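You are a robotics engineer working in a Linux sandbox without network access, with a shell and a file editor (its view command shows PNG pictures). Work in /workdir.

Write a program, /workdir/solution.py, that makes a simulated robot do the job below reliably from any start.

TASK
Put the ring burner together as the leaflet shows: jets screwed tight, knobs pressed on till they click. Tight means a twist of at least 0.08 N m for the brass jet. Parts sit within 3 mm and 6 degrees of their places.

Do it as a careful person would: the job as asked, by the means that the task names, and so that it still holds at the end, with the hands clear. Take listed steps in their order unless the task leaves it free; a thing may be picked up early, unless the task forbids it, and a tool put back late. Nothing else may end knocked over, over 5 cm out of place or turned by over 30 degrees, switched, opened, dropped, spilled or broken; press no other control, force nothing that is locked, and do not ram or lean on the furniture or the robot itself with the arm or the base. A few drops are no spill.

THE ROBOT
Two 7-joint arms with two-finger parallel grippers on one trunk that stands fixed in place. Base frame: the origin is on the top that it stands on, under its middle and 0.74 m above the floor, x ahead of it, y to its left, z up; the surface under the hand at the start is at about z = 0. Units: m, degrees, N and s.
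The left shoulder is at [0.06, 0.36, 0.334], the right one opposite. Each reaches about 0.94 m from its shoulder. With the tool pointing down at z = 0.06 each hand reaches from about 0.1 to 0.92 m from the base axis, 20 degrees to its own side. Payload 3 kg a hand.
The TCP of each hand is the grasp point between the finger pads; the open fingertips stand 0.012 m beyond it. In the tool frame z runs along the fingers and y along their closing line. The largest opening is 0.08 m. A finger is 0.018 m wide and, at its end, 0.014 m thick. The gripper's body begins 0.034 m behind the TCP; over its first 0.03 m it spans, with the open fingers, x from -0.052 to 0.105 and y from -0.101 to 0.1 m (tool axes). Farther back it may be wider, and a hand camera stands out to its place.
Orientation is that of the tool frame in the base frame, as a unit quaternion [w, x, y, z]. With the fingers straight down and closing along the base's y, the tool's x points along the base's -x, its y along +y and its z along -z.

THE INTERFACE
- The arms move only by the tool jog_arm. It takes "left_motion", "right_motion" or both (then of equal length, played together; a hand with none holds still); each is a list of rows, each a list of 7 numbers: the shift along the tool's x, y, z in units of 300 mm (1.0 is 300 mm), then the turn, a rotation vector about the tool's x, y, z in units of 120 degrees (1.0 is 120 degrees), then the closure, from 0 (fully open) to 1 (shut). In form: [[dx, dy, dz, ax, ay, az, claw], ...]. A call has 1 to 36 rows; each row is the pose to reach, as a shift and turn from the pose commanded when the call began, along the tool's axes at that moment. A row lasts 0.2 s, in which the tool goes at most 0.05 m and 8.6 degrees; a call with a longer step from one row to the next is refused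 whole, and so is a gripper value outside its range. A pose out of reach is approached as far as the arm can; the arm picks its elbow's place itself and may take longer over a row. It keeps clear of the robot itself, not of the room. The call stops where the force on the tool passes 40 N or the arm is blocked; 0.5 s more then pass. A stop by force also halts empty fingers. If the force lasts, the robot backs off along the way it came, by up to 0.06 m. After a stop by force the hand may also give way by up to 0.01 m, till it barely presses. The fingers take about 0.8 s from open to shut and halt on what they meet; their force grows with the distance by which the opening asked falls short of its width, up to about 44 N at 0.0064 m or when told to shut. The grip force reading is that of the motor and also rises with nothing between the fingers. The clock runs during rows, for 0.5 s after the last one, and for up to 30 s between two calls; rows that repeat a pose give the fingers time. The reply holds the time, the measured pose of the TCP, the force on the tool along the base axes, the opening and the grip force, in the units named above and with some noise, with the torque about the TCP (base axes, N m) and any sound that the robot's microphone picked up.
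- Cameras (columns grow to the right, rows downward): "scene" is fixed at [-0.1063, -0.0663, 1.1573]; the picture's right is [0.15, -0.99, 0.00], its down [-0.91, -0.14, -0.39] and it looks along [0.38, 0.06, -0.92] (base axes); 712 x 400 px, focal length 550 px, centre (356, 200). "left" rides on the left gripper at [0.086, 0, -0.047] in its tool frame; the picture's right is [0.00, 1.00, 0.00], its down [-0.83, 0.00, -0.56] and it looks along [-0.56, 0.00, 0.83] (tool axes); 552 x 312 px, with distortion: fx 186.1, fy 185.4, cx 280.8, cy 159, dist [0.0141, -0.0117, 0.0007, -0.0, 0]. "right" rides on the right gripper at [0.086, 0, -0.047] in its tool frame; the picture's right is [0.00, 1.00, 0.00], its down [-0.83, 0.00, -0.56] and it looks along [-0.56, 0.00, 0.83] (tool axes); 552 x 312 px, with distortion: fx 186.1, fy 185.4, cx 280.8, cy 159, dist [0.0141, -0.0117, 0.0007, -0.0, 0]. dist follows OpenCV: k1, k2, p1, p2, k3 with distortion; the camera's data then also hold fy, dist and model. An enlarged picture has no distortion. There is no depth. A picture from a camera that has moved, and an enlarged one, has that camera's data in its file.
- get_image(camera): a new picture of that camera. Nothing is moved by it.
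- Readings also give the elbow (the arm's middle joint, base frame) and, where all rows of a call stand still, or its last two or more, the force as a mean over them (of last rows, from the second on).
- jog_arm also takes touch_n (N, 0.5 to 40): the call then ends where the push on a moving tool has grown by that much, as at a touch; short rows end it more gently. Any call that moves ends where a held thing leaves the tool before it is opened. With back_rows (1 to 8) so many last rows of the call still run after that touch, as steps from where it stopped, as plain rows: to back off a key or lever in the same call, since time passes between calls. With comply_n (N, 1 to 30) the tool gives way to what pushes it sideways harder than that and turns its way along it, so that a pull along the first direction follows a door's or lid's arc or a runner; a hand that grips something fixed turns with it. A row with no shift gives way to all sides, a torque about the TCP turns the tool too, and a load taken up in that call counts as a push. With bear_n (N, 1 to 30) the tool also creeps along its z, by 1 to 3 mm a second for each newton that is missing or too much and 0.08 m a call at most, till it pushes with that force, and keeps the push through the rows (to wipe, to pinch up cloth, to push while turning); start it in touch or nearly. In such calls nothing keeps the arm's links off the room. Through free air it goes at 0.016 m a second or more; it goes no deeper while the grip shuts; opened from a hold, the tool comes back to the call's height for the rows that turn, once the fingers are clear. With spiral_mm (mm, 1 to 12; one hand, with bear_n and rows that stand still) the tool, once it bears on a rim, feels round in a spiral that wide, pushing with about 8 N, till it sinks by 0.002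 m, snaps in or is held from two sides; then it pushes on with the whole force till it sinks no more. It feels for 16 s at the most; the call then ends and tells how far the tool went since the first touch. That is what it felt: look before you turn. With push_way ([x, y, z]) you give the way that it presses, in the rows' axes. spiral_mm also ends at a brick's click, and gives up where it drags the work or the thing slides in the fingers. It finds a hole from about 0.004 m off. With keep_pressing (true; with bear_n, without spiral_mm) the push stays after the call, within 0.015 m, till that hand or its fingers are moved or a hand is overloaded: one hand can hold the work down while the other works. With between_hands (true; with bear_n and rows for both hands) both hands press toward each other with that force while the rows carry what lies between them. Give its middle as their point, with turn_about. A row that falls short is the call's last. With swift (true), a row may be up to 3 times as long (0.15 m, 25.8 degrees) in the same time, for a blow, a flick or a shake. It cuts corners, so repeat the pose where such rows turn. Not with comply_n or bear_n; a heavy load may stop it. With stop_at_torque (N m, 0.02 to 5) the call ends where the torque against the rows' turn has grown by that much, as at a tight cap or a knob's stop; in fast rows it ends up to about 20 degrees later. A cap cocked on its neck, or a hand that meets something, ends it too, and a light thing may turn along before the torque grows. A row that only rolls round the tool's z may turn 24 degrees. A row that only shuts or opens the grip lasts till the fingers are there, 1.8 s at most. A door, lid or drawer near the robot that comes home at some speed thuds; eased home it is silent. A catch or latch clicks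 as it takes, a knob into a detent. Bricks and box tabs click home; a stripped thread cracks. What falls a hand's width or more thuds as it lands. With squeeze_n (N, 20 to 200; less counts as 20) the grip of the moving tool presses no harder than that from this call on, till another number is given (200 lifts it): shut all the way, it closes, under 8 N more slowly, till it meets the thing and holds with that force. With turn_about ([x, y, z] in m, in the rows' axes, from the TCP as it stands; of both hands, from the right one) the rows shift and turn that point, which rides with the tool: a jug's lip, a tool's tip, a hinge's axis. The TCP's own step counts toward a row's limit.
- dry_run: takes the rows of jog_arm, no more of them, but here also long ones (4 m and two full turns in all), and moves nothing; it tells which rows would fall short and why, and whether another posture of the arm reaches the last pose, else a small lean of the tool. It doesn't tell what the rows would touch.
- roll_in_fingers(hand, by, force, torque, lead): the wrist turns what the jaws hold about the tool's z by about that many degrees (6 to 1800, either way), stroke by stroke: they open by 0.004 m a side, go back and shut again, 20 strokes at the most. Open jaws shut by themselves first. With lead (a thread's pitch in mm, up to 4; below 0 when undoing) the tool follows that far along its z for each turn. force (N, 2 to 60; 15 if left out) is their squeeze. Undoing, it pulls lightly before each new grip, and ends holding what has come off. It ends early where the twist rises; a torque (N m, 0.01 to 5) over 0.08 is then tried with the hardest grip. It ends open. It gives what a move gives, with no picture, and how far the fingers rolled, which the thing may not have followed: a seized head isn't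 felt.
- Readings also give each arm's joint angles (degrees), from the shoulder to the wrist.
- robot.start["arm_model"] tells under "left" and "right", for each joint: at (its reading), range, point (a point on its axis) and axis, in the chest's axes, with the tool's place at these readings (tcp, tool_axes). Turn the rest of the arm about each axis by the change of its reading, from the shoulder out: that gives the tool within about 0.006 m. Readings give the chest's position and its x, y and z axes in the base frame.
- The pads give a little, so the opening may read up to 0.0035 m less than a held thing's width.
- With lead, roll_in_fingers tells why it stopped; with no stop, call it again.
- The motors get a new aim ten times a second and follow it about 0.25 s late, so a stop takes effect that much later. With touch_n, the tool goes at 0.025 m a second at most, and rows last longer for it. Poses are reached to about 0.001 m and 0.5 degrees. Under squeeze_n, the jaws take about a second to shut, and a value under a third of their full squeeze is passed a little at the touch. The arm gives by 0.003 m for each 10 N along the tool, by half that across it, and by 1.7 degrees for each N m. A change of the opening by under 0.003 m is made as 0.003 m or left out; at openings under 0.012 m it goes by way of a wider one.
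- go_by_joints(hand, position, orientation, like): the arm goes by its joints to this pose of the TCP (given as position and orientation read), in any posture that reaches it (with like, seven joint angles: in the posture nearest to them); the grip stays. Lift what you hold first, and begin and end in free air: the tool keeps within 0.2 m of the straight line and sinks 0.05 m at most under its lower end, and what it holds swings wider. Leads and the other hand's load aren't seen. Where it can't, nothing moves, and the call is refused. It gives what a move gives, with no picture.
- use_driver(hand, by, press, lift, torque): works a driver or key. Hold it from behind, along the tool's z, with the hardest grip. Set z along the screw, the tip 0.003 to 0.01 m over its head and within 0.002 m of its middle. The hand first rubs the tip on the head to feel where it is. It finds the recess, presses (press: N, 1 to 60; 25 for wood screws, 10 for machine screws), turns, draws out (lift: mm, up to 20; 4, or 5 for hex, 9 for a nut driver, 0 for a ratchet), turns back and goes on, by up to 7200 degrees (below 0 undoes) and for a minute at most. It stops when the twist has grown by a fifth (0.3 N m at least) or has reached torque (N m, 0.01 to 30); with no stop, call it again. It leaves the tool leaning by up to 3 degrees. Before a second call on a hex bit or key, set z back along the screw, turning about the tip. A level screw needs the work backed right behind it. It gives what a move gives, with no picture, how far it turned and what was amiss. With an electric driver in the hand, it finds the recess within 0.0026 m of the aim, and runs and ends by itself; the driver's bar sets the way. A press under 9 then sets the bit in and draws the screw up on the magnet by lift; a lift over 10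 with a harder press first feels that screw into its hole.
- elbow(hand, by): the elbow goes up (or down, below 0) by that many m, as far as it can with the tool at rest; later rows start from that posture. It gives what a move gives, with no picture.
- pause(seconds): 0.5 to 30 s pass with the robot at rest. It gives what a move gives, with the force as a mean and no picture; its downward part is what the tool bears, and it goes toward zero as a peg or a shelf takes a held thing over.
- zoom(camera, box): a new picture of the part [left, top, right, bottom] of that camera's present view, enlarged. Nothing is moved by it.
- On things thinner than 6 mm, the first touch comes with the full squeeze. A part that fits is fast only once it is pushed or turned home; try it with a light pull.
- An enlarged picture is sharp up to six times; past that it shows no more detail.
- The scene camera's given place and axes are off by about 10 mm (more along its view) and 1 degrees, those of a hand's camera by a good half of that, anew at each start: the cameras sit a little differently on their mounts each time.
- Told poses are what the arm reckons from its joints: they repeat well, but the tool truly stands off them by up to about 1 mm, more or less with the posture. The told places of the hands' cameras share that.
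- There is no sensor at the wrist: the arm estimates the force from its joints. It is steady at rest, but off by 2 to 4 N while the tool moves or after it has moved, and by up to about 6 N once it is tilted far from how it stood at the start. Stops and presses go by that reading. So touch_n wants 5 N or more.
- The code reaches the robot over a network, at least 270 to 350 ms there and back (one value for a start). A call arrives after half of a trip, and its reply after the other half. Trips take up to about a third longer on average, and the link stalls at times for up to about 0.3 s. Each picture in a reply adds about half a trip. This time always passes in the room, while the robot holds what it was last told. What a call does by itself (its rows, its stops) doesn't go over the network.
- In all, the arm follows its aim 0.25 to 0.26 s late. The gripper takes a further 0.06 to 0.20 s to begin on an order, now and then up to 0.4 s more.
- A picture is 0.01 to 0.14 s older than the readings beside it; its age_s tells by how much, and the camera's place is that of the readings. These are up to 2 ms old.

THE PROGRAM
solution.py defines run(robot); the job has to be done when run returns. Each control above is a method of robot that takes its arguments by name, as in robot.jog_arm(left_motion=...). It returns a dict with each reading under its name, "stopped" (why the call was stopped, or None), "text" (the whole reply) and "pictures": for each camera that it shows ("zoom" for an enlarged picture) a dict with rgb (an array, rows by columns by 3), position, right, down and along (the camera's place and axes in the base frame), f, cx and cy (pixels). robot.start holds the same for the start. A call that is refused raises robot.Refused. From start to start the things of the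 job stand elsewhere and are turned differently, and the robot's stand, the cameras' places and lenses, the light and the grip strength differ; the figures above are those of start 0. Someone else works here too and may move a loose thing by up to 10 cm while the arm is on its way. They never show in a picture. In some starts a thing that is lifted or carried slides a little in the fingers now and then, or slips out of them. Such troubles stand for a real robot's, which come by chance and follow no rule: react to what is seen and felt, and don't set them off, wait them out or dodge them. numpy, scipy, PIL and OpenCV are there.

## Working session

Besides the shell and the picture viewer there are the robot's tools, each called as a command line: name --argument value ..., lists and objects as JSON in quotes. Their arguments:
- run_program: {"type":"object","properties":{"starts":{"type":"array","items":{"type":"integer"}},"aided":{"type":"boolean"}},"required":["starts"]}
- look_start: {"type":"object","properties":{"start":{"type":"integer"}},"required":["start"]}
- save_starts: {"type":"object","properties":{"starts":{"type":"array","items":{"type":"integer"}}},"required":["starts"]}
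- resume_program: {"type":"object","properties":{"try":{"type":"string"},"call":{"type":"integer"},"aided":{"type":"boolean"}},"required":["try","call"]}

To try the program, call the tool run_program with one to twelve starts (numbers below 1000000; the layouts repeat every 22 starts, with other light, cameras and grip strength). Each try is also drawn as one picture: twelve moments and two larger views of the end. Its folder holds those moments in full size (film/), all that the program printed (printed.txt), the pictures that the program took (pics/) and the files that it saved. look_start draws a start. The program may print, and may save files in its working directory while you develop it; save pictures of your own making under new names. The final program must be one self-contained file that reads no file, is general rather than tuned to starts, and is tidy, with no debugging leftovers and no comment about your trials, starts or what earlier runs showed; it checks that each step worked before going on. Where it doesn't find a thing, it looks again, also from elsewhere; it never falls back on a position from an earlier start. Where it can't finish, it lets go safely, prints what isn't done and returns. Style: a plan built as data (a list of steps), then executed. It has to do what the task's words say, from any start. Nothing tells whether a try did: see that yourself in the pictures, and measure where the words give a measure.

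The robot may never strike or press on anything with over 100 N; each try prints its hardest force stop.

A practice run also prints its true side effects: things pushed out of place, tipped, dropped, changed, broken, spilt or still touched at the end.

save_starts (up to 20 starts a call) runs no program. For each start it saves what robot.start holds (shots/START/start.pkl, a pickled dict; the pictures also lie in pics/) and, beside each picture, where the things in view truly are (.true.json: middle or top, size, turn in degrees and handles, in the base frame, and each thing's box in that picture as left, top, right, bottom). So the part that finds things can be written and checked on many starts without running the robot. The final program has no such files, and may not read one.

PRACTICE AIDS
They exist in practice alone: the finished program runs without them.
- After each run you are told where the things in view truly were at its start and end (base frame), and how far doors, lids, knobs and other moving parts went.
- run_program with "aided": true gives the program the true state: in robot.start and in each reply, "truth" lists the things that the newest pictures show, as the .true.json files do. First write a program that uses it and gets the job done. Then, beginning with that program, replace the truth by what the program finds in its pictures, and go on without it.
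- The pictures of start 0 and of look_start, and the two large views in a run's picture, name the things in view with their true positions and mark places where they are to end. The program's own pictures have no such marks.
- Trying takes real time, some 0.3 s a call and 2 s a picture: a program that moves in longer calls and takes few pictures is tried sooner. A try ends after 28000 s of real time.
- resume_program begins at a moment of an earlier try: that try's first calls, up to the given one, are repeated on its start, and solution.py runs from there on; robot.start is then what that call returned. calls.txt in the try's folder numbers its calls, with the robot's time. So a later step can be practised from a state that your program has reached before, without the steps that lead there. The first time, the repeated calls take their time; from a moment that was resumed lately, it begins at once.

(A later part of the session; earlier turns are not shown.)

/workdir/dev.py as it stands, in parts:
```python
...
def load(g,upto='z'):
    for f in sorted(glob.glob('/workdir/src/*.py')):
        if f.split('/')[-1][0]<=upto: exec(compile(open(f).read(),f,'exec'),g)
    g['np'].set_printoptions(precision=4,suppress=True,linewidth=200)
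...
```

```bash
cd /workdir && cat src/a_geometry.py && cat kin.py && cat tmp/meas.py
```

```text
import cv2
import numpy as np
from scipy.spatial.transform import Rotation

MM = 0.001
X, Y, Z = np.eye(3)


# ---------------------------------------------------------------- poses

def unit(v):
    return np.asarray(v, float) / (np.linalg.norm(v, axis=-1, keepdims=True) + 1e-12)


def spin(vector):
    """Rotation matrix of a rotation vector in radians."""
    return cv2.Rodrigues(np.asarray(vector, float))[0]


def turn(axis, degrees):
    return spin(unit(axis) * np.radians(degrees))


def spin_vector(R):
    return Rotation.from_matrix(R).as_rotvec()


def angle(a, b):
    return np.degrees(np.arccos(np.clip(unit(a) @ unit(b), -1, 1)))


def swing(a, b):
    """The shortest rotation that takes direction a to direction b."""
    axis = np.cross(a, b)
    if np.linalg.norm(axis) < 1e-9:
        axis = np.cross(a, X if abs(unit(a)[0]) < 0.9 else Y)
    return turn(axis, angle(a, b))


def pose(p=(0, 0, 0), R=None):
    T = np.eye(4)
    T[:3, 3] = p
    if R is not None:
        T[:3, :3] = R
    return T


def inverse(T):
    return pose(-T[:3, :3].T @ T[:3, 3], T[:3, :3].T)


def apply(T, points):
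    return np.asarray(points, float) @ T[:3, :3].T + T[:3, 3]


def shifted(T, by):
    return pose(T[:3, 3] + by, T[:3, :3])


def turned(T, R, about):
    return pose(about + R @ (T[:3, 3] - about), R @ T[:3, :3])


def apart(A, B):
    """Distance and angle in degrees between two poses."""
    return (np.linalg.norm(A[:3, 3] - B[:3, 3]),
            np.degrees(np.linalg.norm(spin_vector(A[:3, :3].T @ B[:3, :3]))))


def between(A, B, step, step_degrees):
    """Poses along the straight way from A (left out) to B."""
    distance, degrees = apart(A, B)
    count = int(max(1, np.ceil(distance / step), np.ceil(degrees / step_degrees)))
    vector = spin_vector(A[:3, :3].T @ B[:3, :3])
    return [pose(A[:3, 3] + s * (B[:3, 3] - A[:3, 3]), A[:3, :3] @ spin(s * vector))
            for s in np.arange(1, count + 1) / count]


# ---------------------------------------------------------------- solids

class Solid:
    """A flat outline (mm) swept into space, with its signed distance and its edges."""

    def __init__(self, outlines, at):
        self.outlines = [np.array(o, float) * MM for o in outlines]
        self.at = np.eye(4) if at is None else at
        self.back = inverse(self.at)
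        corners = np.vstack(self.outlines)
        self.cell = max(0.2 * MM, np.ptp(corners, axis=0).max() / 500)
        self.low = corners.min(0) - 12 * MM
        self.high = corners.max(0) + 12 * MM
        columns, rows = np.ceil((self.high - self.low) / self.cell).astype(int) + 1
        mask = np.zeros((rows, columns), np.uint8)
        cv2.fillPoly(mask, [np.round((o - self.low) / self.cell * 16).astype(np.int32)
                            for o in self.filled()], 1, shift=4)
        outside, inside = (cv2.distanceTransform(m, cv2.DIST_L2, 5) for m in (1 - mask, mask))
        self.field = (outside - np.maximum(inside - 1, 0)) * self.cell

    def filled(self):
        return self.outlines

    def flat_distance(self, a, b):
        ca, cb = np.clip(a, self.low[0], self.high[0]), np.clip(b, self.low[1], self.high[1])
        near = self.field[((cb - self.low[1]) / self.cell + 0.5).astype(int),
                          ((ca - self.low[0]) / self.cell + 0.5).astype(int)]
        return near + np.hypot(a - ca, b - cb)

    def sides(self):
        for outline in self.outlines:
            yield from zip(outline, np.roll(outline, -1, axis=0))


def line(a, b, step):
    count = max(1, int(round(np.linalg.norm(np.subtract(b, a)) / step)))
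    s = (np.arange(count)[:, None] + 0.5) / count
    return a + s * np.subtract(b, a), np.tile(unit(np.subtract(b, a)), (count, 1))


def circle(radius, z, step):
    count = max(10, int(2 * np.pi * radius / step))
    t = np.arange(count) * 2 * np.pi / count
    return (np.c_[radius * np.cos(t), radius * np.sin(t), np.full(count, z)],
            np.c_[-np.sin(t), np.cos(t), np.zeros(count)])


def joined(pairs):
    return tuple(np.vstack(column) for column in zip(*pairs))


class Lathe(Solid):
    """A solid of revolution about z, from (radius, z) corners."""

    def __init__(self, profile, at=None):
        super().__init__([profile], at)

    def filled(self):
        outline = self.outlines[0].copy()
        outline[outline[:, 0] == 0, 0] = -12 * MM
        return [outline]

    def distance(self, p):
        return self.flat_distance(np.hypot(p[..., 0], p[..., 1]), p[..., 2])

    def creases(self, step):
        return joined(circle(r, z, step) for r, z in self.outlines[0] if r > 0)

    def contours(self, eye, step):
        """The lines along which the view from the eye grazes the cones and cylinders."""
        found = []
        for (r0, z0), (r1, z1) in self.sides():
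            if abs(z1 - z0) < step or r0 + r1 == 0:
                continue
            cosine = (r0 + (r1 - r0) * (eye[2] - z0) / (z1 - z0)) / (np.hypot(*eye[:2]) + 1e-9)
            if abs(cosine) < 1:
                for t in np.arctan2(eye[1], eye[0]) + np.arccos(cosine) * np.array([-1, 1]):
                    way = np.array([np.cos(t), np.sin(t), 0])
                    found.append(line(r0 * way + z0 * Z, r1 * way + z1 * Z, step))
        return found

    def skin(self, step):
        rings = [p for a, b in self.sides() for p in [a, *line(a, b, step)[0][1:]]]
        return np.vstack([circle(r, z, step)[0] for r, z in rings if r > 0])


class Prism(Solid):
    """Outlines in x and y (later ones are holes), drawn out between two heights."""

    def __init__(self, outlines, heights, at=None):
        super().__init__(outlines, at)
        self.heights = np.array(heights, float) * MM

    def distance(self, p):
        flat = self.flat_distance(p[..., 0], p[..., 1])
        tall = np.abs(p[..., 2] - self.heights.mean()) - np.ptp(self.heights) / 2
        return np.minimum(np.maximum(flat, tall), 0) + np.hypot(np.maximum(flat, 0), np.maximum(tall, 0))

    def creases(self, step):
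        found = [line(np.r_[a, z], np.r_[b, z], step) for a, b in self.sides() for z in self.heights]
        found += [line(np.r_[a, self.heights[0]], np.r_[a, self.heights[1]], step)
                  for outline in self.outlines if len(outline) < 16 for a in outline]
        return joined(found)

    def contours(self, eye, step):
        return []

    def skin(self, step):
        grid = np.stack(np.meshgrid(*map(np.arange, self.low, self.high, (step, step))), -1).reshape(-1, 2)
        face = grid[self.flat_distance(*grid.T) <= 0]
        rim = np.vstack([np.vstack([a, line(a, b, step)[0]]) for a, b in self.sides()])
        levels = np.linspace(*self.heights, int(np.ptp(self.heights) / step) + 2)
        return np.vstack([np.c_[face, np.full(len(face), z)] for z in self.heights]
                         + [np.c_[rim, np.full(len(rim), z)] for z in levels])


def rectangle(x0, x1, y0, y1):
    return [(x0, y0), (x1, y0), (x1, y1), (x0, y1)]


def block(x0, x1, y0, y1, z0, z1, at=None):
    return Prism([rectangle(x0, x1, y0, y1)], (z0, z1), at)


def polygon(radius, count, x=0, y=0, phase=0):
    t = np.radians(phase) + np.arange(count) * 2 * np.pi / count
    return np.c_[x + radius * np.cos(t), y + radius * np.sin(t)]


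def mm(x=0, y=0, z=0, R=None):
    return pose(np.array([x, y, z]) * MM, R)


class Shape:
    """A rigid union of solids, less the bores."""

    def __init__(self, solids, bores=(), step=1.5):
        self.solids, self.bores, self.step = list(solids), list(bores), step * MM
        self.creases = joined((apply(s.at, p), t @ s.at[:3, :3].T)
                              for s in self.solids + self.bores for p, t in [s.creases(self.step)])
        on_surface = np.abs(self.distance(self.creases[0])) < 0.8 * MM
        self.creases = tuple(column[on_surface] for column in self.creases)
        low, high = self.creases[0].min(0), self.creases[0].max(0)
        self.middle = (low + high) / 2
        self.radius = np.linalg.norm(self.creases[0] - self.middle, axis=1).max()
        self.skins = {}

    def distance(self, points):
        distance = np.min([s.distance(apply(s.back, points)) for s in self.solids], axis=0)
        for bore in self.bores:
            distance = np.maximum(distance, -bore.distance(apply(bore.back, points)))
        return distance

    def skin(self, step=4 * MM):
        if step not in self.skins:
            self.skins[step] = np.vstack([apply(s.at, s.skin(step)) for s in self.solids])
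        return self.skins[step]

    def hides(self, points, eye):
        """Which of the points this shape hides from the eye (all in its own frame)."""
        way = unit(eye - points)
        nearest = np.sum((self.middle - points) * way, axis=1)
        half = self.radius ** 2 - np.sum((points + nearest[:, None] * way - self.middle) ** 2, axis=1)
        half = np.sqrt(np.maximum(half, 0))
        gone = np.maximum(nearest - half, 0.8 * MM)
        end = np.minimum(nearest + half, np.linalg.norm(eye - points, axis=1) - 20 * MM)
        hidden = np.zeros(len(points), bool)
        live = np.flatnonzero(gone < end)
        while len(live):
            distance = self.distance(points[live] + gone[live, None] * way[live])
            hidden[live] = distance < -0.1 * MM
            gone[live] += np.maximum(distance, 0.4 * MM + 0.15 * np.minimum(gone[live], 15 * MM))
            live = live[~hidden[live] & (gone[live] < end[live])]
        return hidden

    def edges(self, eye, thin=1):
        """Points and tangents of the edges that are seen from the eye."""
        found = [self.creases]
        for s in self.solids:
            found += [(apply(s.at, p), t @ s.at[:3, :3].T) for p, t in s.contours(apply(s.back, eye), self.step)]
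        points, tangents = (column[::thin] for column in joined(found))
        seen = ~self.hides(points, eye)
        return points[seen], tangents[seen]
import numpy as np
from scipy.spatial.transform import Rotation as Rot
def fk_model(m,q,chest=np.array([0,0,0.334])):
    R=np.eye(3); t=np.zeros(3); P=[];A=[]
    for a,p,d in zip(np.array(m['axis']),np.array(m['point']),np.radians(np.array(q)-m['at'])):
        P.append(R@p+t+chest); A.append(R@a)
        S=Rot.from_rotvec(a/np.linalg.norm(a)*d).as_matrix(); t=t+R@(p-S@p); R=R@S
    return R@m['tcp']+t+chest, R@np.array(m['tool_axes']).T, np.array(P), np.array(A)
"""measure lathe profiles: overlay + refine free params"""
import sys; sys.path.insert(0,'/workdir'); import dev,pickle; dev.load(globals(),'a')
from scipy.optimize import least_squares
class V:
    def __init__(s,p,mount):
        R=np.c_[p['right'],p['down'],p['along']]; s.c=p['position']+R@mount[:3]; s.R=R@spin(mount[3:]); s.f=p['f']; s.cc=np.array([p['cx'],p['cy']])-0.5; s.rgb=p['rgb']
        s.im=cv2.GaussianBlur(np.log(p['rgb'].astype(np.float32)+15),(0,0),0.8)
    def project(s,P):
        v=(P-s.c)@s.R; return s.f*v[...,:2]/v[...,2:]+s.cc
def overlay(v,items,sc=2,crop=None):
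    im=cv2.resize(v.rgb,None,fx=sc,fy=sc,interpolation=cv2.INTER_CUBIC)
    im=(255*(im/255.)**0.7).astype(np.uint8)
    for sh,T in items:
        p,t=sh.edges(apply(inverse(T),v.c)); u=(v.project(apply(T,p))+0.5)*sc-0.5
        for a in np.round(u).astype(int):
            if 0<=a[0]<im.shape[1] and 0<=a[1]<im.shape[0]: cv2.circle(im,tuple(map(int,a)),1,(0,255,0),-1)
    if crop: 
        c=im.shape[1]//2; im=im[:,c-crop*sc//2:c+crop*sc//2]
    return im
def peaks(v,P,Tn,L):
    u=v.project(P); t=unit(v.project(P+Tn*1e-4)-u); n=np.c_[t[:,1],-t[:,0]]
    o=np.arange(-L,L+.1,0.5)
    S=0
    for k in(-2,0,2):
        g=(u+k*t)[:,None]+o[None,:,None]*n[:,None]
        S=S+cv2.remap(v.im,g[...,0].astype(np.float32),g[...,1].astype(np.float32),cv2.INTER_LINEAR,borderMode=cv2.BORDER_REPLICATE)/3
    G=np.linalg.norm(np.gradient(S,axis=1),axis=2)
    pk=(G[:,1:-1]>G[:,:-2])&(G[:,1:-1]>=G[:,2:]); W=np.zeros_like(G); W[:,1:-1]=pk*G[:,1:-1]
    W=W/(W+0.03)*np.exp(-0.5*(o/(L/2))**2); k=np.clip(W.argmax(1),1,len(o)-2); i=np.arange(len(k))
    sub=0.5*(G[i,k-1]-G[i,k+1])/(G[i,k-1]-2*G[i,k]+G[i,k+1]-1e-9)
    ok=(u>5).all(1)&(u<np.array(v.rgb.shape[1::-1])-5).all(1)
    return u+(o[k]+np.clip(sub,-1,1)*0.5)[:,None]*n,n,W[i,k]*ok
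def refine(make,par,views,T,free,Ls=(10,8,6,4,3,3),posefree=(0,1),viewfree=0.5):
    """make(par)->profile(mm). per-view shift allowed"""
    par=dict(par); T=T.copy()
    for L in Ls:
        prof=np.array(make(**par),float); sh=Shape([Lathe(prof)],step=1.0)
        D=[]
        for k in free:
            q=dict(par); q[k]+=0.01; D.append((np.array(make(**q),float)-prof)/0.01)
        A=[];B=[];Wt=[]; nv=len(views)
        for iv,v in enumerate(views):
            p,t=sh.edges(apply(inverse(T),v.c)); P=apply(T,p); tgt,n,w=peaks(v,P,t@T[:3,:3].T,L)
            rz=np.c_[np.hypot(p[:,0],p[:,1]),p[:,2]]*1000
            a=prof;b=np.roll(prof,-1,0); s=np.clip(np.sum((rz[:,None]-a)*(b-a),2)/np.sum((b-a)**2,1),0,1)
            j=np.linalg.norm(a+s[...,None]*(b-a)-rz[:,None],axis=2).argmin(1); s=s[np.arange(len(j)),j][:,None]
            u=v.project(P); J=np.zeros((len(p),len(free)+6+3*nv)); rad=unit(p*[1,1,0])
            f=lambda dP:np.sum((v.project(P+dP*1e-5)-u)*n,1)*100
            for k,d in enumerate(D):
                e=d[j]*(1-s)+np.roll(d,-1,0)[j]*s; J[:,k]=f((rad*e[:,:1]+Z*e[:,1:])@T[:3,:3].T)
            for k in range(3):
                J[:,len(free)+k]=f(np.eye(3)[k]); J[:,len(free)+3+k]=f(np.cross(np.eye(3)[k],P-T[:3,3])*17.45); J[:,len(free)+6+3*iv+k]=-f(np.eye(3)[k])
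            A.append(J);B.append(np.sum((tgt-u)*n,1));Wt.append(w)
        A=np.vstack(A);B=np.concatenate(B);Wt=np.concatenate(Wt)
        pri=np.r_[np.full(len(free),1.0),[0.1 if k in posefree else 1e4 for k in range(6)],np.full(3*nv,3/viewfree)]**2
        x=np.zeros(A.shape[1])
        for _ in range(6):
            w=Wt/(1+((B-A@x)/(L/5))**2); x=np.linalg.solve(A.T@(A*w[:,None])+np.diag(pri),A.T@(w*B))
        for k,n_ in enumerate(free): par[n_]+=x[k]
        y=x[len(free):]; T=pose(T[:3,3]+y[:3]*MM,spin(np.radians(y[3:6]))@T[:3,:3])
        for iv,v in enumerate(views): v.c=v.c+y[6+3*iv:9+3*iv]*MM
    print({k:round(float(v),2) for k,v in par.items()},T[:3,3],T[:3,2],'res',np.round(np.sqrt(np.sum(w*(B-A@x)**2)/w.sum()),2))
    return Shape([Lathe(make(**par))],step=1.0),T
mount=np.load('tmp/mount0r.npy')
L5=pickle.load(open('runs/005_start0/log.pkl','rb'));L6=pickle.load(open('runs/006_start0/log.pkl','rb'));L7=pickle.load(open('runs/007_start0/log.pkl','rb'))
def tri(vs,us):
    A=[];B=[]
    for v,u in zip(vs,us):
        d=unit(v.R@np.r_[(np.array(u)-v.cc)/v.f,1]); M=np.eye(3)-np.outer(d,d); A.append(M);B.append(M@v.c)
    return np.linalg.lstsq(np.vstack(A),np.concatenate(B),rcond=None)[0]
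def crop(v,sh,T,size=400):
    c=v.project(apply(T,sh.middle)); r=sh.radius*v.f/np.linalg.norm(apply(T,sh.middle)-v.c)*1.05
    sc=int(max(1,min(5,round(size/2/r)))); im=overlay(v,[(sh,T)],sc); c=(c*sc).astype(int)+size; im=cv2.copyMakeBorder(im,size,size,size,size,cv2.BORDER_CONSTANT)
    return im[c[1]-size//2:c[1]+size//2,c[0]-size//2:c[0]+size//2]
def rect(v,O,A,B,ra,rb,ppm,grid=10,gamma=0.6):
    a=np.arange(ra[0],ra[1],1/ppm);b=np.arange(rb[1],rb[0],-1/ppm)
    P=np.array(O)+(a[None,:,None]*np.array(A)+b[:,None,None]*np.array(B))*MM; u=v.project(P).astype(np.float32)
    im=cv2.remap(v.rgb,u[...,0],u[...,1],cv2.INTER_CUBIC); im=(255*(im/255.)**gamma).astype(np.uint8); g=im.copy()
    for t in range(int(np.ceil(ra[0]/grid))*grid,int(ra[1]),grid):
        x=int((t-ra[0])*ppm); cv2.line(g,(x,0),(x,9999),(0,255,255),1); cv2.putText(im,str(t),(x+1,10),0,0.35,(255,255,0),1);cv2.putText(g,str(t),(x+1,10),0,0.35,(255,255,0),1)
    for t in range(int(np.ceil(rb[0]/grid))*grid,int(rb[1]),grid):
        y=int((rb[1]-t)*ppm); cv2.line(g,(0,y),(9999,y),(0,255,255),1); cv2.putText(im,str(t),(1,y-1),0,0.35,(255,255,0),1);cv2.putText(g,str(t),(1,y-1),0,0.35,(255,255,0),1)
    return cv2.addWeighted(im,0.7,g,0.3,0)
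```

View /workdir/start0/pics/000_scene.png

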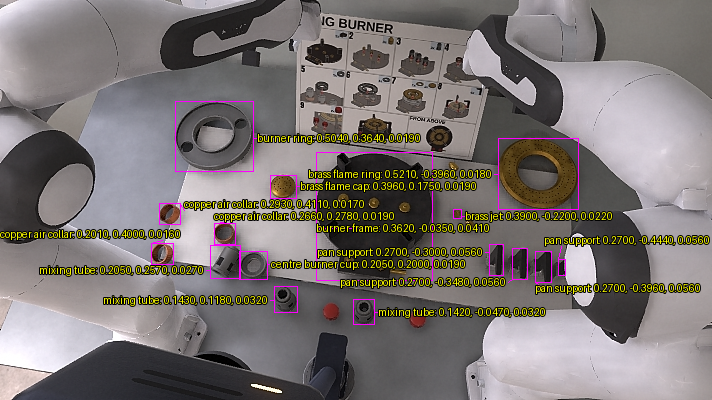

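```bash
cd /workdir && ls runs/004_start0/pics runs/004_start0 | head -60; cat tmp/tab.py; python tmp/tab.py | head -150
```

```text
runs/004_start0:
calls.txt
film
film.png
pics
printed.txt
solution.py

runs/004_start0/pics:
000_left.json
000_left.png
000_right.json
000_right.png
000_scene.json
000_scene.png
003_scene.json
003_scene.png
004_zoom.json
004_zoom.png
005_zoom.json
005_zoom.png
006_zoom.json
006_zoom.png
007_zoom.json
007_zoom.png
008_zoom.json
008_zoom.png
009_zoom.json
009_zoom.png
010_zoom.json
010_zoom.png
011_zoom.json
011_zoom.png
012_zoom.json
012_zoom.png
013_zoom.json
013_zoom.png
import json,collections
for s in range(0,26):
    T={}
    for c in ('scene','left','right'):
        for t in json.load(open(f'shots/{s}/pics/000_{c}.true.json'))['things']:
            T[(t['name'],tuple(t['centre']))]=t
    print('==',s)
    by=collections.defaultdict(list)
    for t in T.values(): by[t['name']].append(t)
    for n,l in sorted(by.items()):
        if n=='pan support':
            print('  ',n,[t['centre'][:2] for t in l],{t['yaw'] for t in l});continue
        print('  ',n,' | '.join(f"{t['centre'][0]:.3f},{t['centre'][1]:.3f},{t['centre'][2]:.3f} y{t['yaw']:.0f}"+(f" T{t['tilt']}" if t['tilt'] else '') for t in l))
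== 0
   brass flame cap 0.396,0.175,0.019 y54
   brass flame ring 0.521,-0.396,0.018 y-88
   brass jet 0.390,-0.220,0.022 y-90
   burner frame 0.362,-0.035,0.041 y-90
   burner ring 0.504,0.364,0.019 y-53
   centre burner cup 0.205,0.200,0.019 y161
   copper air collar 0.201,0.400,0.016 y0 T22 | 0.266,0.278,0.019 y-71 | 0.293,0.411,0.017 y157 T25
   mixing tube 0.205,0.257,0.027 y-107 T90 | 0.143,0.118,0.032 y144 | 0.142,-0.047,0.032 y-132
   pan support [[0.27, -0.3], [0.27, -0.348], [0.27, -0.396], [0.27, -0.444]] {0.0}
== 1
   brass flame cap 0.490,0.055,0.019 y-90
   brass flame ring 0.503,-0.501,0.018 y-64
   brass jet 0.371,-0.297,0.019 y-124 T90
   burner frame 0.362,-0.135,0.041 y-90
   burner ring 0.452,0.304,0.019 y-89
   centre burner cup 0.305,0.093,0.019 y-94
   copper air collar 0.259,0.250,0.019 y86 | 0.126,0.026,0.009 y-132 | 0.148,0.124,0.009 y-68
   mixing tube 0.154,0.209,0.032 y74 | 0.220,0.040,0.042 y-83 | 0.235,0.167,0.042 y172
   pan support [[0.27, -0.4], [0.27, -0.448], [0.27, -0.496], [0.27, -0.544]] {0.0}
== 2
   brass flame cap 0.490,-0.045,0.019 y-90
   brass flame ring 0.440,-0.610,0.018 y-105
   brass jet 0.390,-0.420,0.022 y-90
   burner frame 0.362,-0.235,0.041 y-90
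   burner ring 0.495,0.115,0.019 y-2
   centre burner cup 0.311,-0.049,0.019 y-86
   copper air collar 0.237,0.219,0.015 y3 T17 | 0.142,0.005,0.009 y-133 | 0.177,-0.247,0.015 y-6 T18
   mixing tube 0.153,0.111,0.032 y-179 | 0.213,0.000,0.042 y-69 | 0.166,-0.077,0.032 y35
   pan support [[0.27, -0.5], [0.27, -0.548], [0.27, -0.596], [0.27, -0.644]] {0.0}
== 3
   brass flame cap 0.392,0.053,0.019 y-180
   brass flame ring 0.495,-0.545,0.017 y18 T6
   brass jet 0.327,-0.349,0.018 y68 T90
   burner frame 0.362,-0.135,0.041 y-90
   burner ring 0.456,0.247,0.019 y4
   centre burner cup 0.295,0.055,0.019 y-90
   copper air collar 0.134,0.154,0.009 y-112 | 0.320,0.271,0.019 y98 | 0.218,0.297,0.019 y81
   mixing tube 0.301,0.154,0.042 y97 | 0.129,0.009,0.032 y120 | 0.142,0.235,0.032 y33
   pan support [[0.27, -0.4], [0.27, -0.448], [0.27, -0.496], [0.27, -0.544]] {0.0}
== 4
   brass flame cap 0.480,-0.039,0.019 y20
   brass flame ring 0.488,-0.592,0.018 y-156
   brass jet 0.363,-0.385,0.019 y-23 T90
   burner frame 0.361,-0.235,0.041 y-90
   burner ring 0.483,0.132,0.019 y10
   centre burner cup 0.195,0.089,0.019 y-146
   copper air collar 0.287,0.069,0.019 y9 | 0.237,0.190,0.019 y93 | 0.143,-0.037,0.009 y-176
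   mixing tube 0.150,0.169,0.032 y-83 | 0.228,-0.021,0.042 y178 | 0.147,-0.230,0.032 y23
   pan support [[0.269, -0.5], [0.269, -0.548], [0.269, -0.596], [0.269, -0.644]] {0.0}
== 5
   brass flame cap 0.361,0.077,0.019 y11
   brass flame ring 0.489,-0.530,0.018 y-133
   brass jet 0.504,-0.356,0.018 y165 T90
   burner frame 0.362,-0.135,0.041 y-90
   burner ring 0.435,0.262,0.019 y-95
   centre burner cup 0.168,-0.003,0.015 y173 T12
   copper air collar 0.142,0.091,0.009 y41 | 0.282,0.111,0.019 y82 | 0.139,0.229,0.009 y-85
   mixing tube 0.210,0.246,0.042 y-176 | 0.298,0.182,0.042 y-90 | 0.138,-0.070,0.019 y-88 T94
   pan support [[0.27, -0.4], [0.27, -0.448], [0.27, -0.496], [0.27, -0.544]] {0.0}
== 6
   brass flame cap 0.490,0.155,0.019 y-90
   brass flame ring 0.476,-0.432,0.018 y-103
   brass jet 0.485,-0.255,0.018 y176 T90
   burner frame 0.362,-0.035,0.041 y-90
   burner ring 0.518,0.335,0.019 y-109
   centre burner cup 0.295,0.155,0.019 y-90
   copper air collar 0.298,0.375,0.019 y-81 | 0.125,0.146,0.009 y-88 | 0.131,-0.007,0.009 y157
   mixing tube 0.202,0.289,0.042 y-114 | 0.149,0.183,0.019 y-124 T94 | 0.284,0.268,0.042 y153
   pan support [[0.27, -0.3], [0.27, -0.348], [0.27, -0.396], [0.27, -0.444]] {0.0}
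== 7
   brass flame cap 0.429,0.056,0.019 y159
   brass flame ring 0.417,-0.573,0.018 y-172
   brass jet 0.489,-0.360,0.018 y-154 T90
   burner frame 0.362,-0.135,0.041 y-90
   burner ring 0.480,0.202,0.019 y93
   centre burner cup 0.142,0.077,0.009 y106
   copper air collar 0.202,0.298,0.017 y131 T24 | 0.261,0.154,0.019 y42 | 0.129,-0.071,0.009 y-111
   mixing tube 0.298,0.260,0.042 y-90 | 0.297,0.033,0.042 y8 | 0.134,0.166,0.032 y-117
   pan support [[0.27, -0.4], [0.27, -0.448], [0.27, -0.496], [0.27, -0.544]] {0.0}
== 8
   brass flame cap 0.490,0.055,0.019 y-90
   brass flame ring 0.429,-0.587,0.017 y-8 T6
   brass jet 0.442,-0.298,0.018 y138 T90
   burner frame 0.362,-0.135,0.041 y-90
   burner ring 0.523,0.213,0.019 y-3
   centre burner cup 0.250,0.086,0.019 y-39
   copper air collar 0.316,0.176,0.019 y-55 | 0.171,-0.067,0.014 y-7 T15 | 0.152,0.047,0.009 y23
   mixing tube 0.325,0.250,0.042 y-123 | 0.243,0.195,0.042 y-131 | 0.160,0.135,0.032 y106
   pan support [[0.27, -0.4], [0.27, -0.448], [0.27, -0.496], [0.27, -0.544]] {0.0}
== 9
   brass flame cap 0.413,0.160,0.019 y-165
   brass flame ring 0.499,-0.379,0.018 y96
   brass jet 0.394,-0.204,0.018 y-119 T90
   burner frame 0.362,-0.035,0.041 y-90
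   burner ring 0.478,0.342,0.019 y12
   centre burner cup 0.154,0.057,0.009 y-105
   copper air collar 0.187,0.395,0.015 y130 T19 | 0.277,0.268,0.019 y-91 | 0.148,-0.038,0.009 y137
   mixing tube 0.263,0.374,0.042 y-55 | 0.138,0.188,0.019 y97 T94 | 0.261,0.189,0.042 y93
   pan support [[0.27, -0.3], [0.27, -0.348], [0.27, -0.396], [0.27, -0.444]] {0.0}
== 10
   brass flame cap 0.433,-0.058,0.019 y-170
   brass flame ring 0.504,-0.610,0.018 y35
   brass jet 0.478,-0.459,0.019 y-63 T90
   burner frame 0.362,-0.235,0.041 y-90
   burner ring 0.496,0.135,0.019 y113
   centre burner cup 0.295,-0.045,0.019 y-90
   copper air collar 0.300,0.184,0.019 y157 | 0.200,-0.065,0.019 y-110 | 0.145,0.098,0.009 y16
   mixing tube 0.198,0.027,0.042 y-171 | 0.255,0.098,0.042 y81 | 0.134,-0.074,0.032 y78
   pan support [[0.27, -0.5], [0.27, -0.548], [0.27, -0.596], [0.27, -0.644]] {0.0}
== 11
   brass flame cap 0.490,-0.045,0.019 y-90
   brass flame ring 0.470,-0.616,0.018 y-40
   brass jet 0.390,-0.420,0.022 y-90
   burner frame 0.362,-0.235,0.041 y-90
   burner ring 0.481,0.181,0.019 y73
   centre burner cup 0.236,-0.062,0.019 y6
   copper air collar 0.144,0.144,0.009 y-165 | 0.161,-0.092,0.009 y-16 | 0.130,0.056,0.009 y90
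   mixing tube 0.296,0.108,0.042 y-174 | 0.213,0.149,0.042 y-140 | 0.229,0.044,0.042 y-138
   pan support [[0.27, -0.5], [0.27, -0.548], [0.27, -0.596], [0.27, -0.644]] {0.0}
== 12
   brass flame cap 0.470,0.085,0.019 y-123
   brass flame ring 0.498,-0.520,0.018 y113
   brass jet 0.467,-0.353,0.019 y4 T90 | 0.430,-0.292,0.019 y132 T90 | 0.476,-0.293,0.019 y67 T90
   burner frame 0.362,-0.135,0.041 y-90
   burner ring 0.502,0.263,0.019 y35
   centre burner cup 0.227,0.085,0.019 y111
   copper air collar 0.125,0.217,0.009 y-87 | 0.291,0.183,0.019 y2 | 0.135,-0.137,0.009 y173
   mixing tube 0.320,0.054,0.042 y-72
   pan support [[0.27, -0.4], [0.27, -0.448], [0.27, -0.496], [0.27, -0.544]] {0.0}
== 13
   brass flame cap 0.428,0.051,0.019 y105
   brass flame ring 0.516,-0.489,0.018 y-135
   brass jet 0.415,-0.303,0.018 y-92 T90
   burner frame 0.362,-0.135,0.041 y-90
   burner ring 0.529,0.225,0.019 y-156
   centre burner cup 0.149,0.150,0.009 y-24
   copper air collar 0.220,0.302,0.019 y166 | 0.224,0.182,0.019 y-90 | 0.154,-0.017,0.009 y-95
   mixing tube 0.146,0.258,0.032 y-110 | 0.299,0.259,0.042 y69 | 0.318,0.157,0.042 y-14
   pan support [[0.27, -0.4], [0.27, -0.448], [0.27, -0.496], [0.27, -0.544]] {0.0}
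== 14
   brass flame cap 0.441,-0.047,0.019 y-168
   brass flame ring 0.421,-0.687,0.017 y-95 T6
   brass jet 0.351,-0.407,0.018 y-96 T90
   burner frame 0.362,-0.235,0.041 y-90
   burner ring 0.433,0.100,0.019 y-90
   centre burner cup 0.295,-0.045,0.019 y-90
   copper air collar 0.128,-0.140,0.009 y-21 | 0.145,0.171,0.009 y-160 | 0.217,0.212,0.017 y167 T24
   mixing tube 0.154,0.078,0.032 y85 | 0.231,0.059,0.042 y23 | 0.161,-0.026,0.032 y166
   pan support [[0.27, -0.5], [0.27, -0.548], [0.27, -0.596], [0.27, -0.644]] {0.0}
```

View /workdir/tmp/sheet0.png

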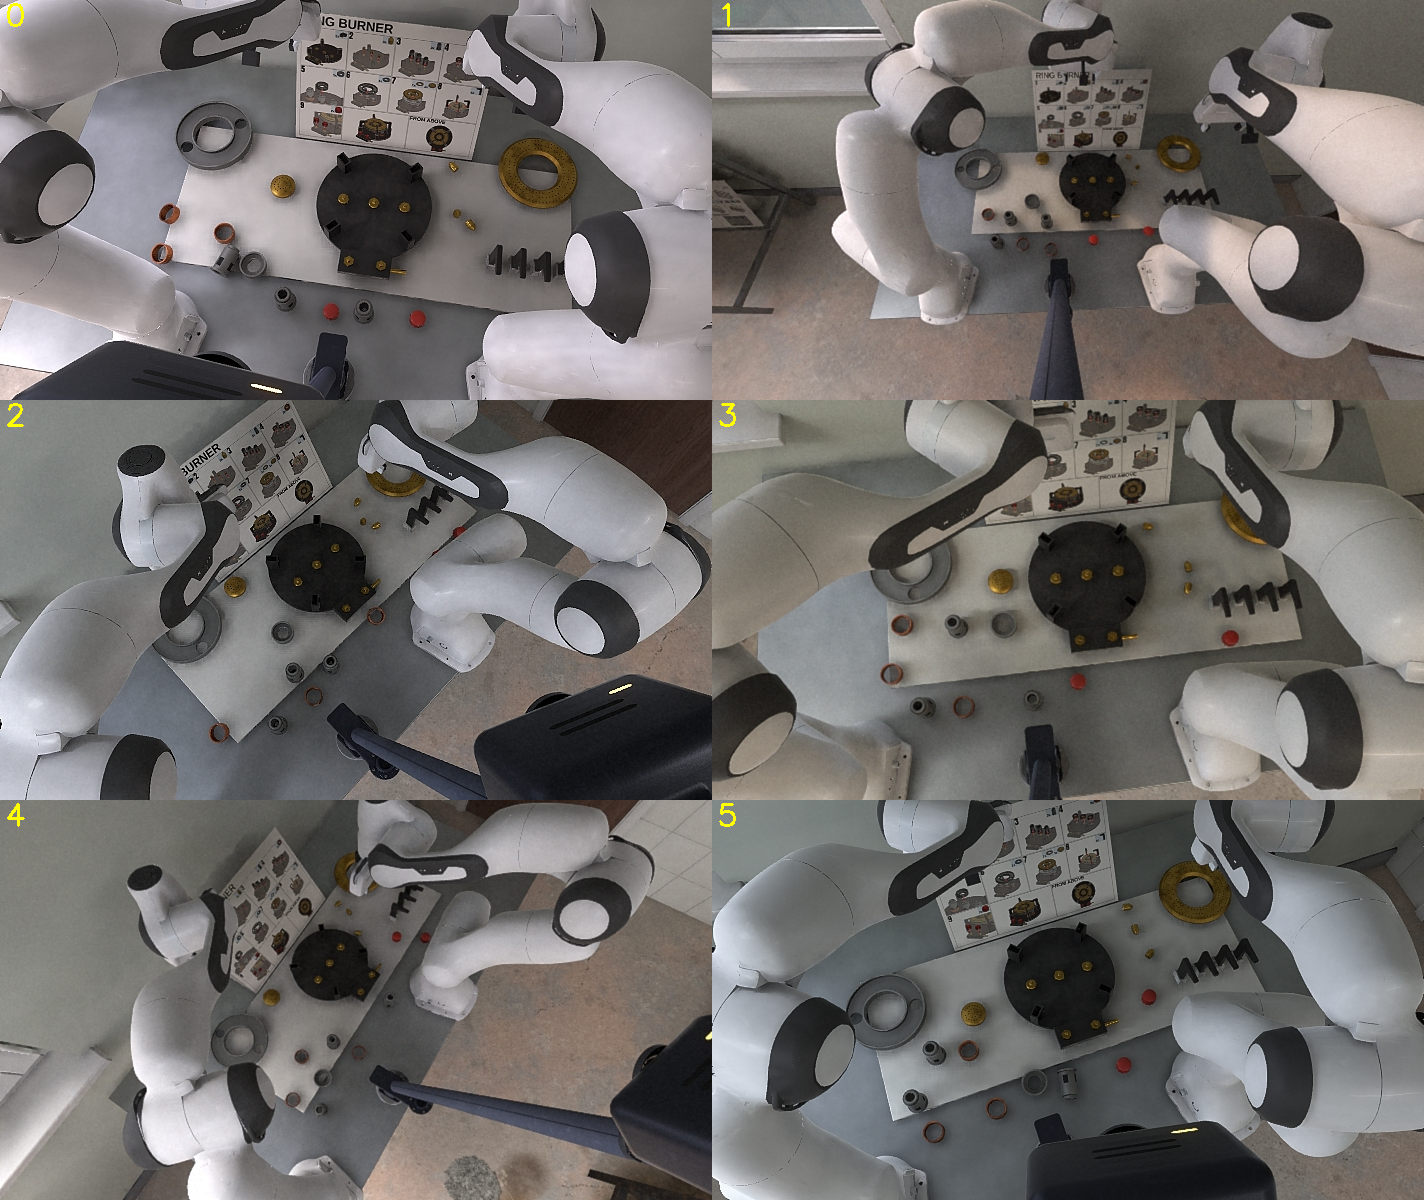

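```bash
cd /workdir && cat tmp/m.py tmp/lm.py; python tmp/m.py tmp/a.png 3 1 runs/004_start0/pics/0{04,05,06,07,08,09,10,11,12,13}_zoom.png; python tmp/lm.py tmp/b.png runs/006_start0 4 0.75; python - <<'E'
import pickle
for r in ('005','006','007','009','010'):
    L=pickle.load(open(f'runs/{r}_start0/log.pkl','rb')); print(r,[(i,p['tag'],p['hand']) for i,p in enumerate(L)])
E
```

```text
import sys,numpy as np,cv2
# montage: out cols scale files...
out,cols,sc=sys.argv[1],int(sys.argv[2]),float(sys.argv[3])
ims=[]
for f in sys.argv[4:]:
    im=cv2.imread(f); im=cv2.resize(im,None,fx=sc,fy=sc,interpolation=cv2.INTER_CUBIC if sc>1 else cv2.INTER_AREA)
    cv2.putText(im,f.split('/')[-1][:-4],(3,14),0,0.5,(0,255,255),1)
    ims.append(im)
H=max(i.shape[0] for i in ims);W=max(i.shape[1] for i in ims)
rows=(len(ims)+cols-1)//cols
M=np.zeros((rows*H,cols*W,3),np.uint8)
for k,i in enumerate(ims): M[k//cols*H:k//cols*H+i.shape[0],k%cols*W:k%cols*W+i.shape[1]]=i
cv2.imwrite(out,M)
import sys,pickle,numpy as np,cv2
# log montage: out run cols scale filter
L=pickle.load(open(sys.argv[2]+'/log.pkl','rb')); cols=int(sys.argv[3]); sc=float(sys.argv[4]); f=sys.argv[5:]
ims=[]
for i,p in enumerate(L):
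    if (f and (p['tag'] in f or str(i) in f)) or (not f and not p['tag'].endswith('_w')):
        im=cv2.resize(p['rgb'][:,:,::-1].copy(),None,fx=sc,fy=sc,interpolation=cv2.INTER_CUBIC if sc>1 else cv2.INTER_AREA)
        cv2.putText(im,f"{i} {p['tag']}",(3,14),0,0.5,(0,255,255),1); ims.append(im)
H=max(i.shape[0] for i in ims);W=max(i.shape[1] for i in ims)
M=np.zeros(((len(ims)+cols-1)//cols*H,cols*W,3),np.uint8)
for k,i in enumerate(ims): M[k//cols*H:k//cols*H+i.shape[0],k%cols*W:k%cols*W+i.shape[1]]=i
cv2.imwrite(sys.argv[1],M)
005 [(0, 'frame', 'right'), (1, 'studs', 'right'), (2, 'frame', 'right'), (3, 'studs', 'right'), (4, 'frame', 'right'), (5, 'studs', 'right'), (6, 'frame', 'right'), (7, 'studs', 'right'), (8, 'frame', 'right'), (9, 'studs', 'right'), (10, 'frame', 'right'), (11, 'studs', 'right')]
006 [(0, 'jet_w', 'right'), (1, 'jet', 'right'), (2, 'jet_w', 'right'), (3, 'jet', 'right'), (4, 'jet_w', 'right'), (5, 'jet', 'right'), (6, 'jetl', 'right'), (7, 'jetl2', 'right'), (8, 'fring_w', 'right'), (9, 'fring', 'right'), (10, 'fring_w', 'right'), (11, 'fring', 'right'), (12, 'sup_w', 'right'), (13, 'sup', 'right'), (14, 'sup_w', 'right'), (15, 'sup', 'right'), (16, 'valve_w', 'right'), (17, 'valve', 'right'), (18, 'valve_w', 'right'), (19, 'valve', 'right'), (20, 'valve_w', 'right'), (21, 'valve', 'right'), (22, 'socket_w', 'right'), (23, 'socket', 'right'), (24, 'socket_w', 'right'), (25, 'socket', 'right'), (26, 'cap_w', 'right'), (27, 'cap', 'right'), (28, 'cap_w', 'right'), (29, 'cap', 'right'), (30, 'cup_w', 'right'), (31, 'cup', 'right'), (32, 'cup_w', 'right'), (33, 'cup', 'right'), (34, 'tubel', 'right'), (35, 'collar', 'right'), (36, 'tube', 'right'), (37, 'tube_w', 'right'), (38, 'tube', 'right'), (39, 'tube_w', 'right'), (40, 'tube', 'right'), (41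, 'bring_w', 'right'), (42, 'bring', 'right'), (43, 'bring_w', 'right'), (44, 'bring', 'right')]
007 [(0, 'grip_w', 'left'), (1, 'grip', 'left'), (2, 'grip', 'left'), (3, 'grip_w', 'left'), (4, 'grip', 'left'), (5, 'grip', 'left'), (6, 'jet', 'left'), (7, 'jet_own', 'right'), (8, 'jet_u', 'left'), (9, 'sup', 'left'), (10, 'sup_own', 'right'), (11, 'fring', 'left'), (12, 'fring_own', 'right'), (13, 'fring_u', 'left'), (14, 'tube', 'left'), (15, 'tube_own', 'right'), (16, 'tube_u', 'left'), (17, 'cap', 'right'), (18, 'cap_own', 'left'), (19, 'cap_u', 'right'), (20, 'bring', 'right'), (21, 'bring_own', 'left'), (22, 'bring_u', 'right')]
009 [(0, 'hover', 'right'), (1, 'side', 'left'), (2, 'touch', 'left'), (3, 'bear', 'left'), (4, 'rolled', 'left'), (5, 'rolled', 'left'), (6, 'rolled', 'left'), (7, 'done', 'left'), (8, 'done', 'right'), (9, 'knob', 'right'), (10, 'k_w', 'right'), (11, 'knob', 'right'), (12, 'k_w', 'right'), (13, 'knob', 'right'), (14, 'k_w', 'right')]
010 [(0, 'hover', 'right'), (1, 'side', 'left'), (2, 'bear', 'left'), (3, 'rolled', 'left'), (4, 'rolled', 'left'), (5, 'done', 'left'), (6, 'done', 'right')]
```

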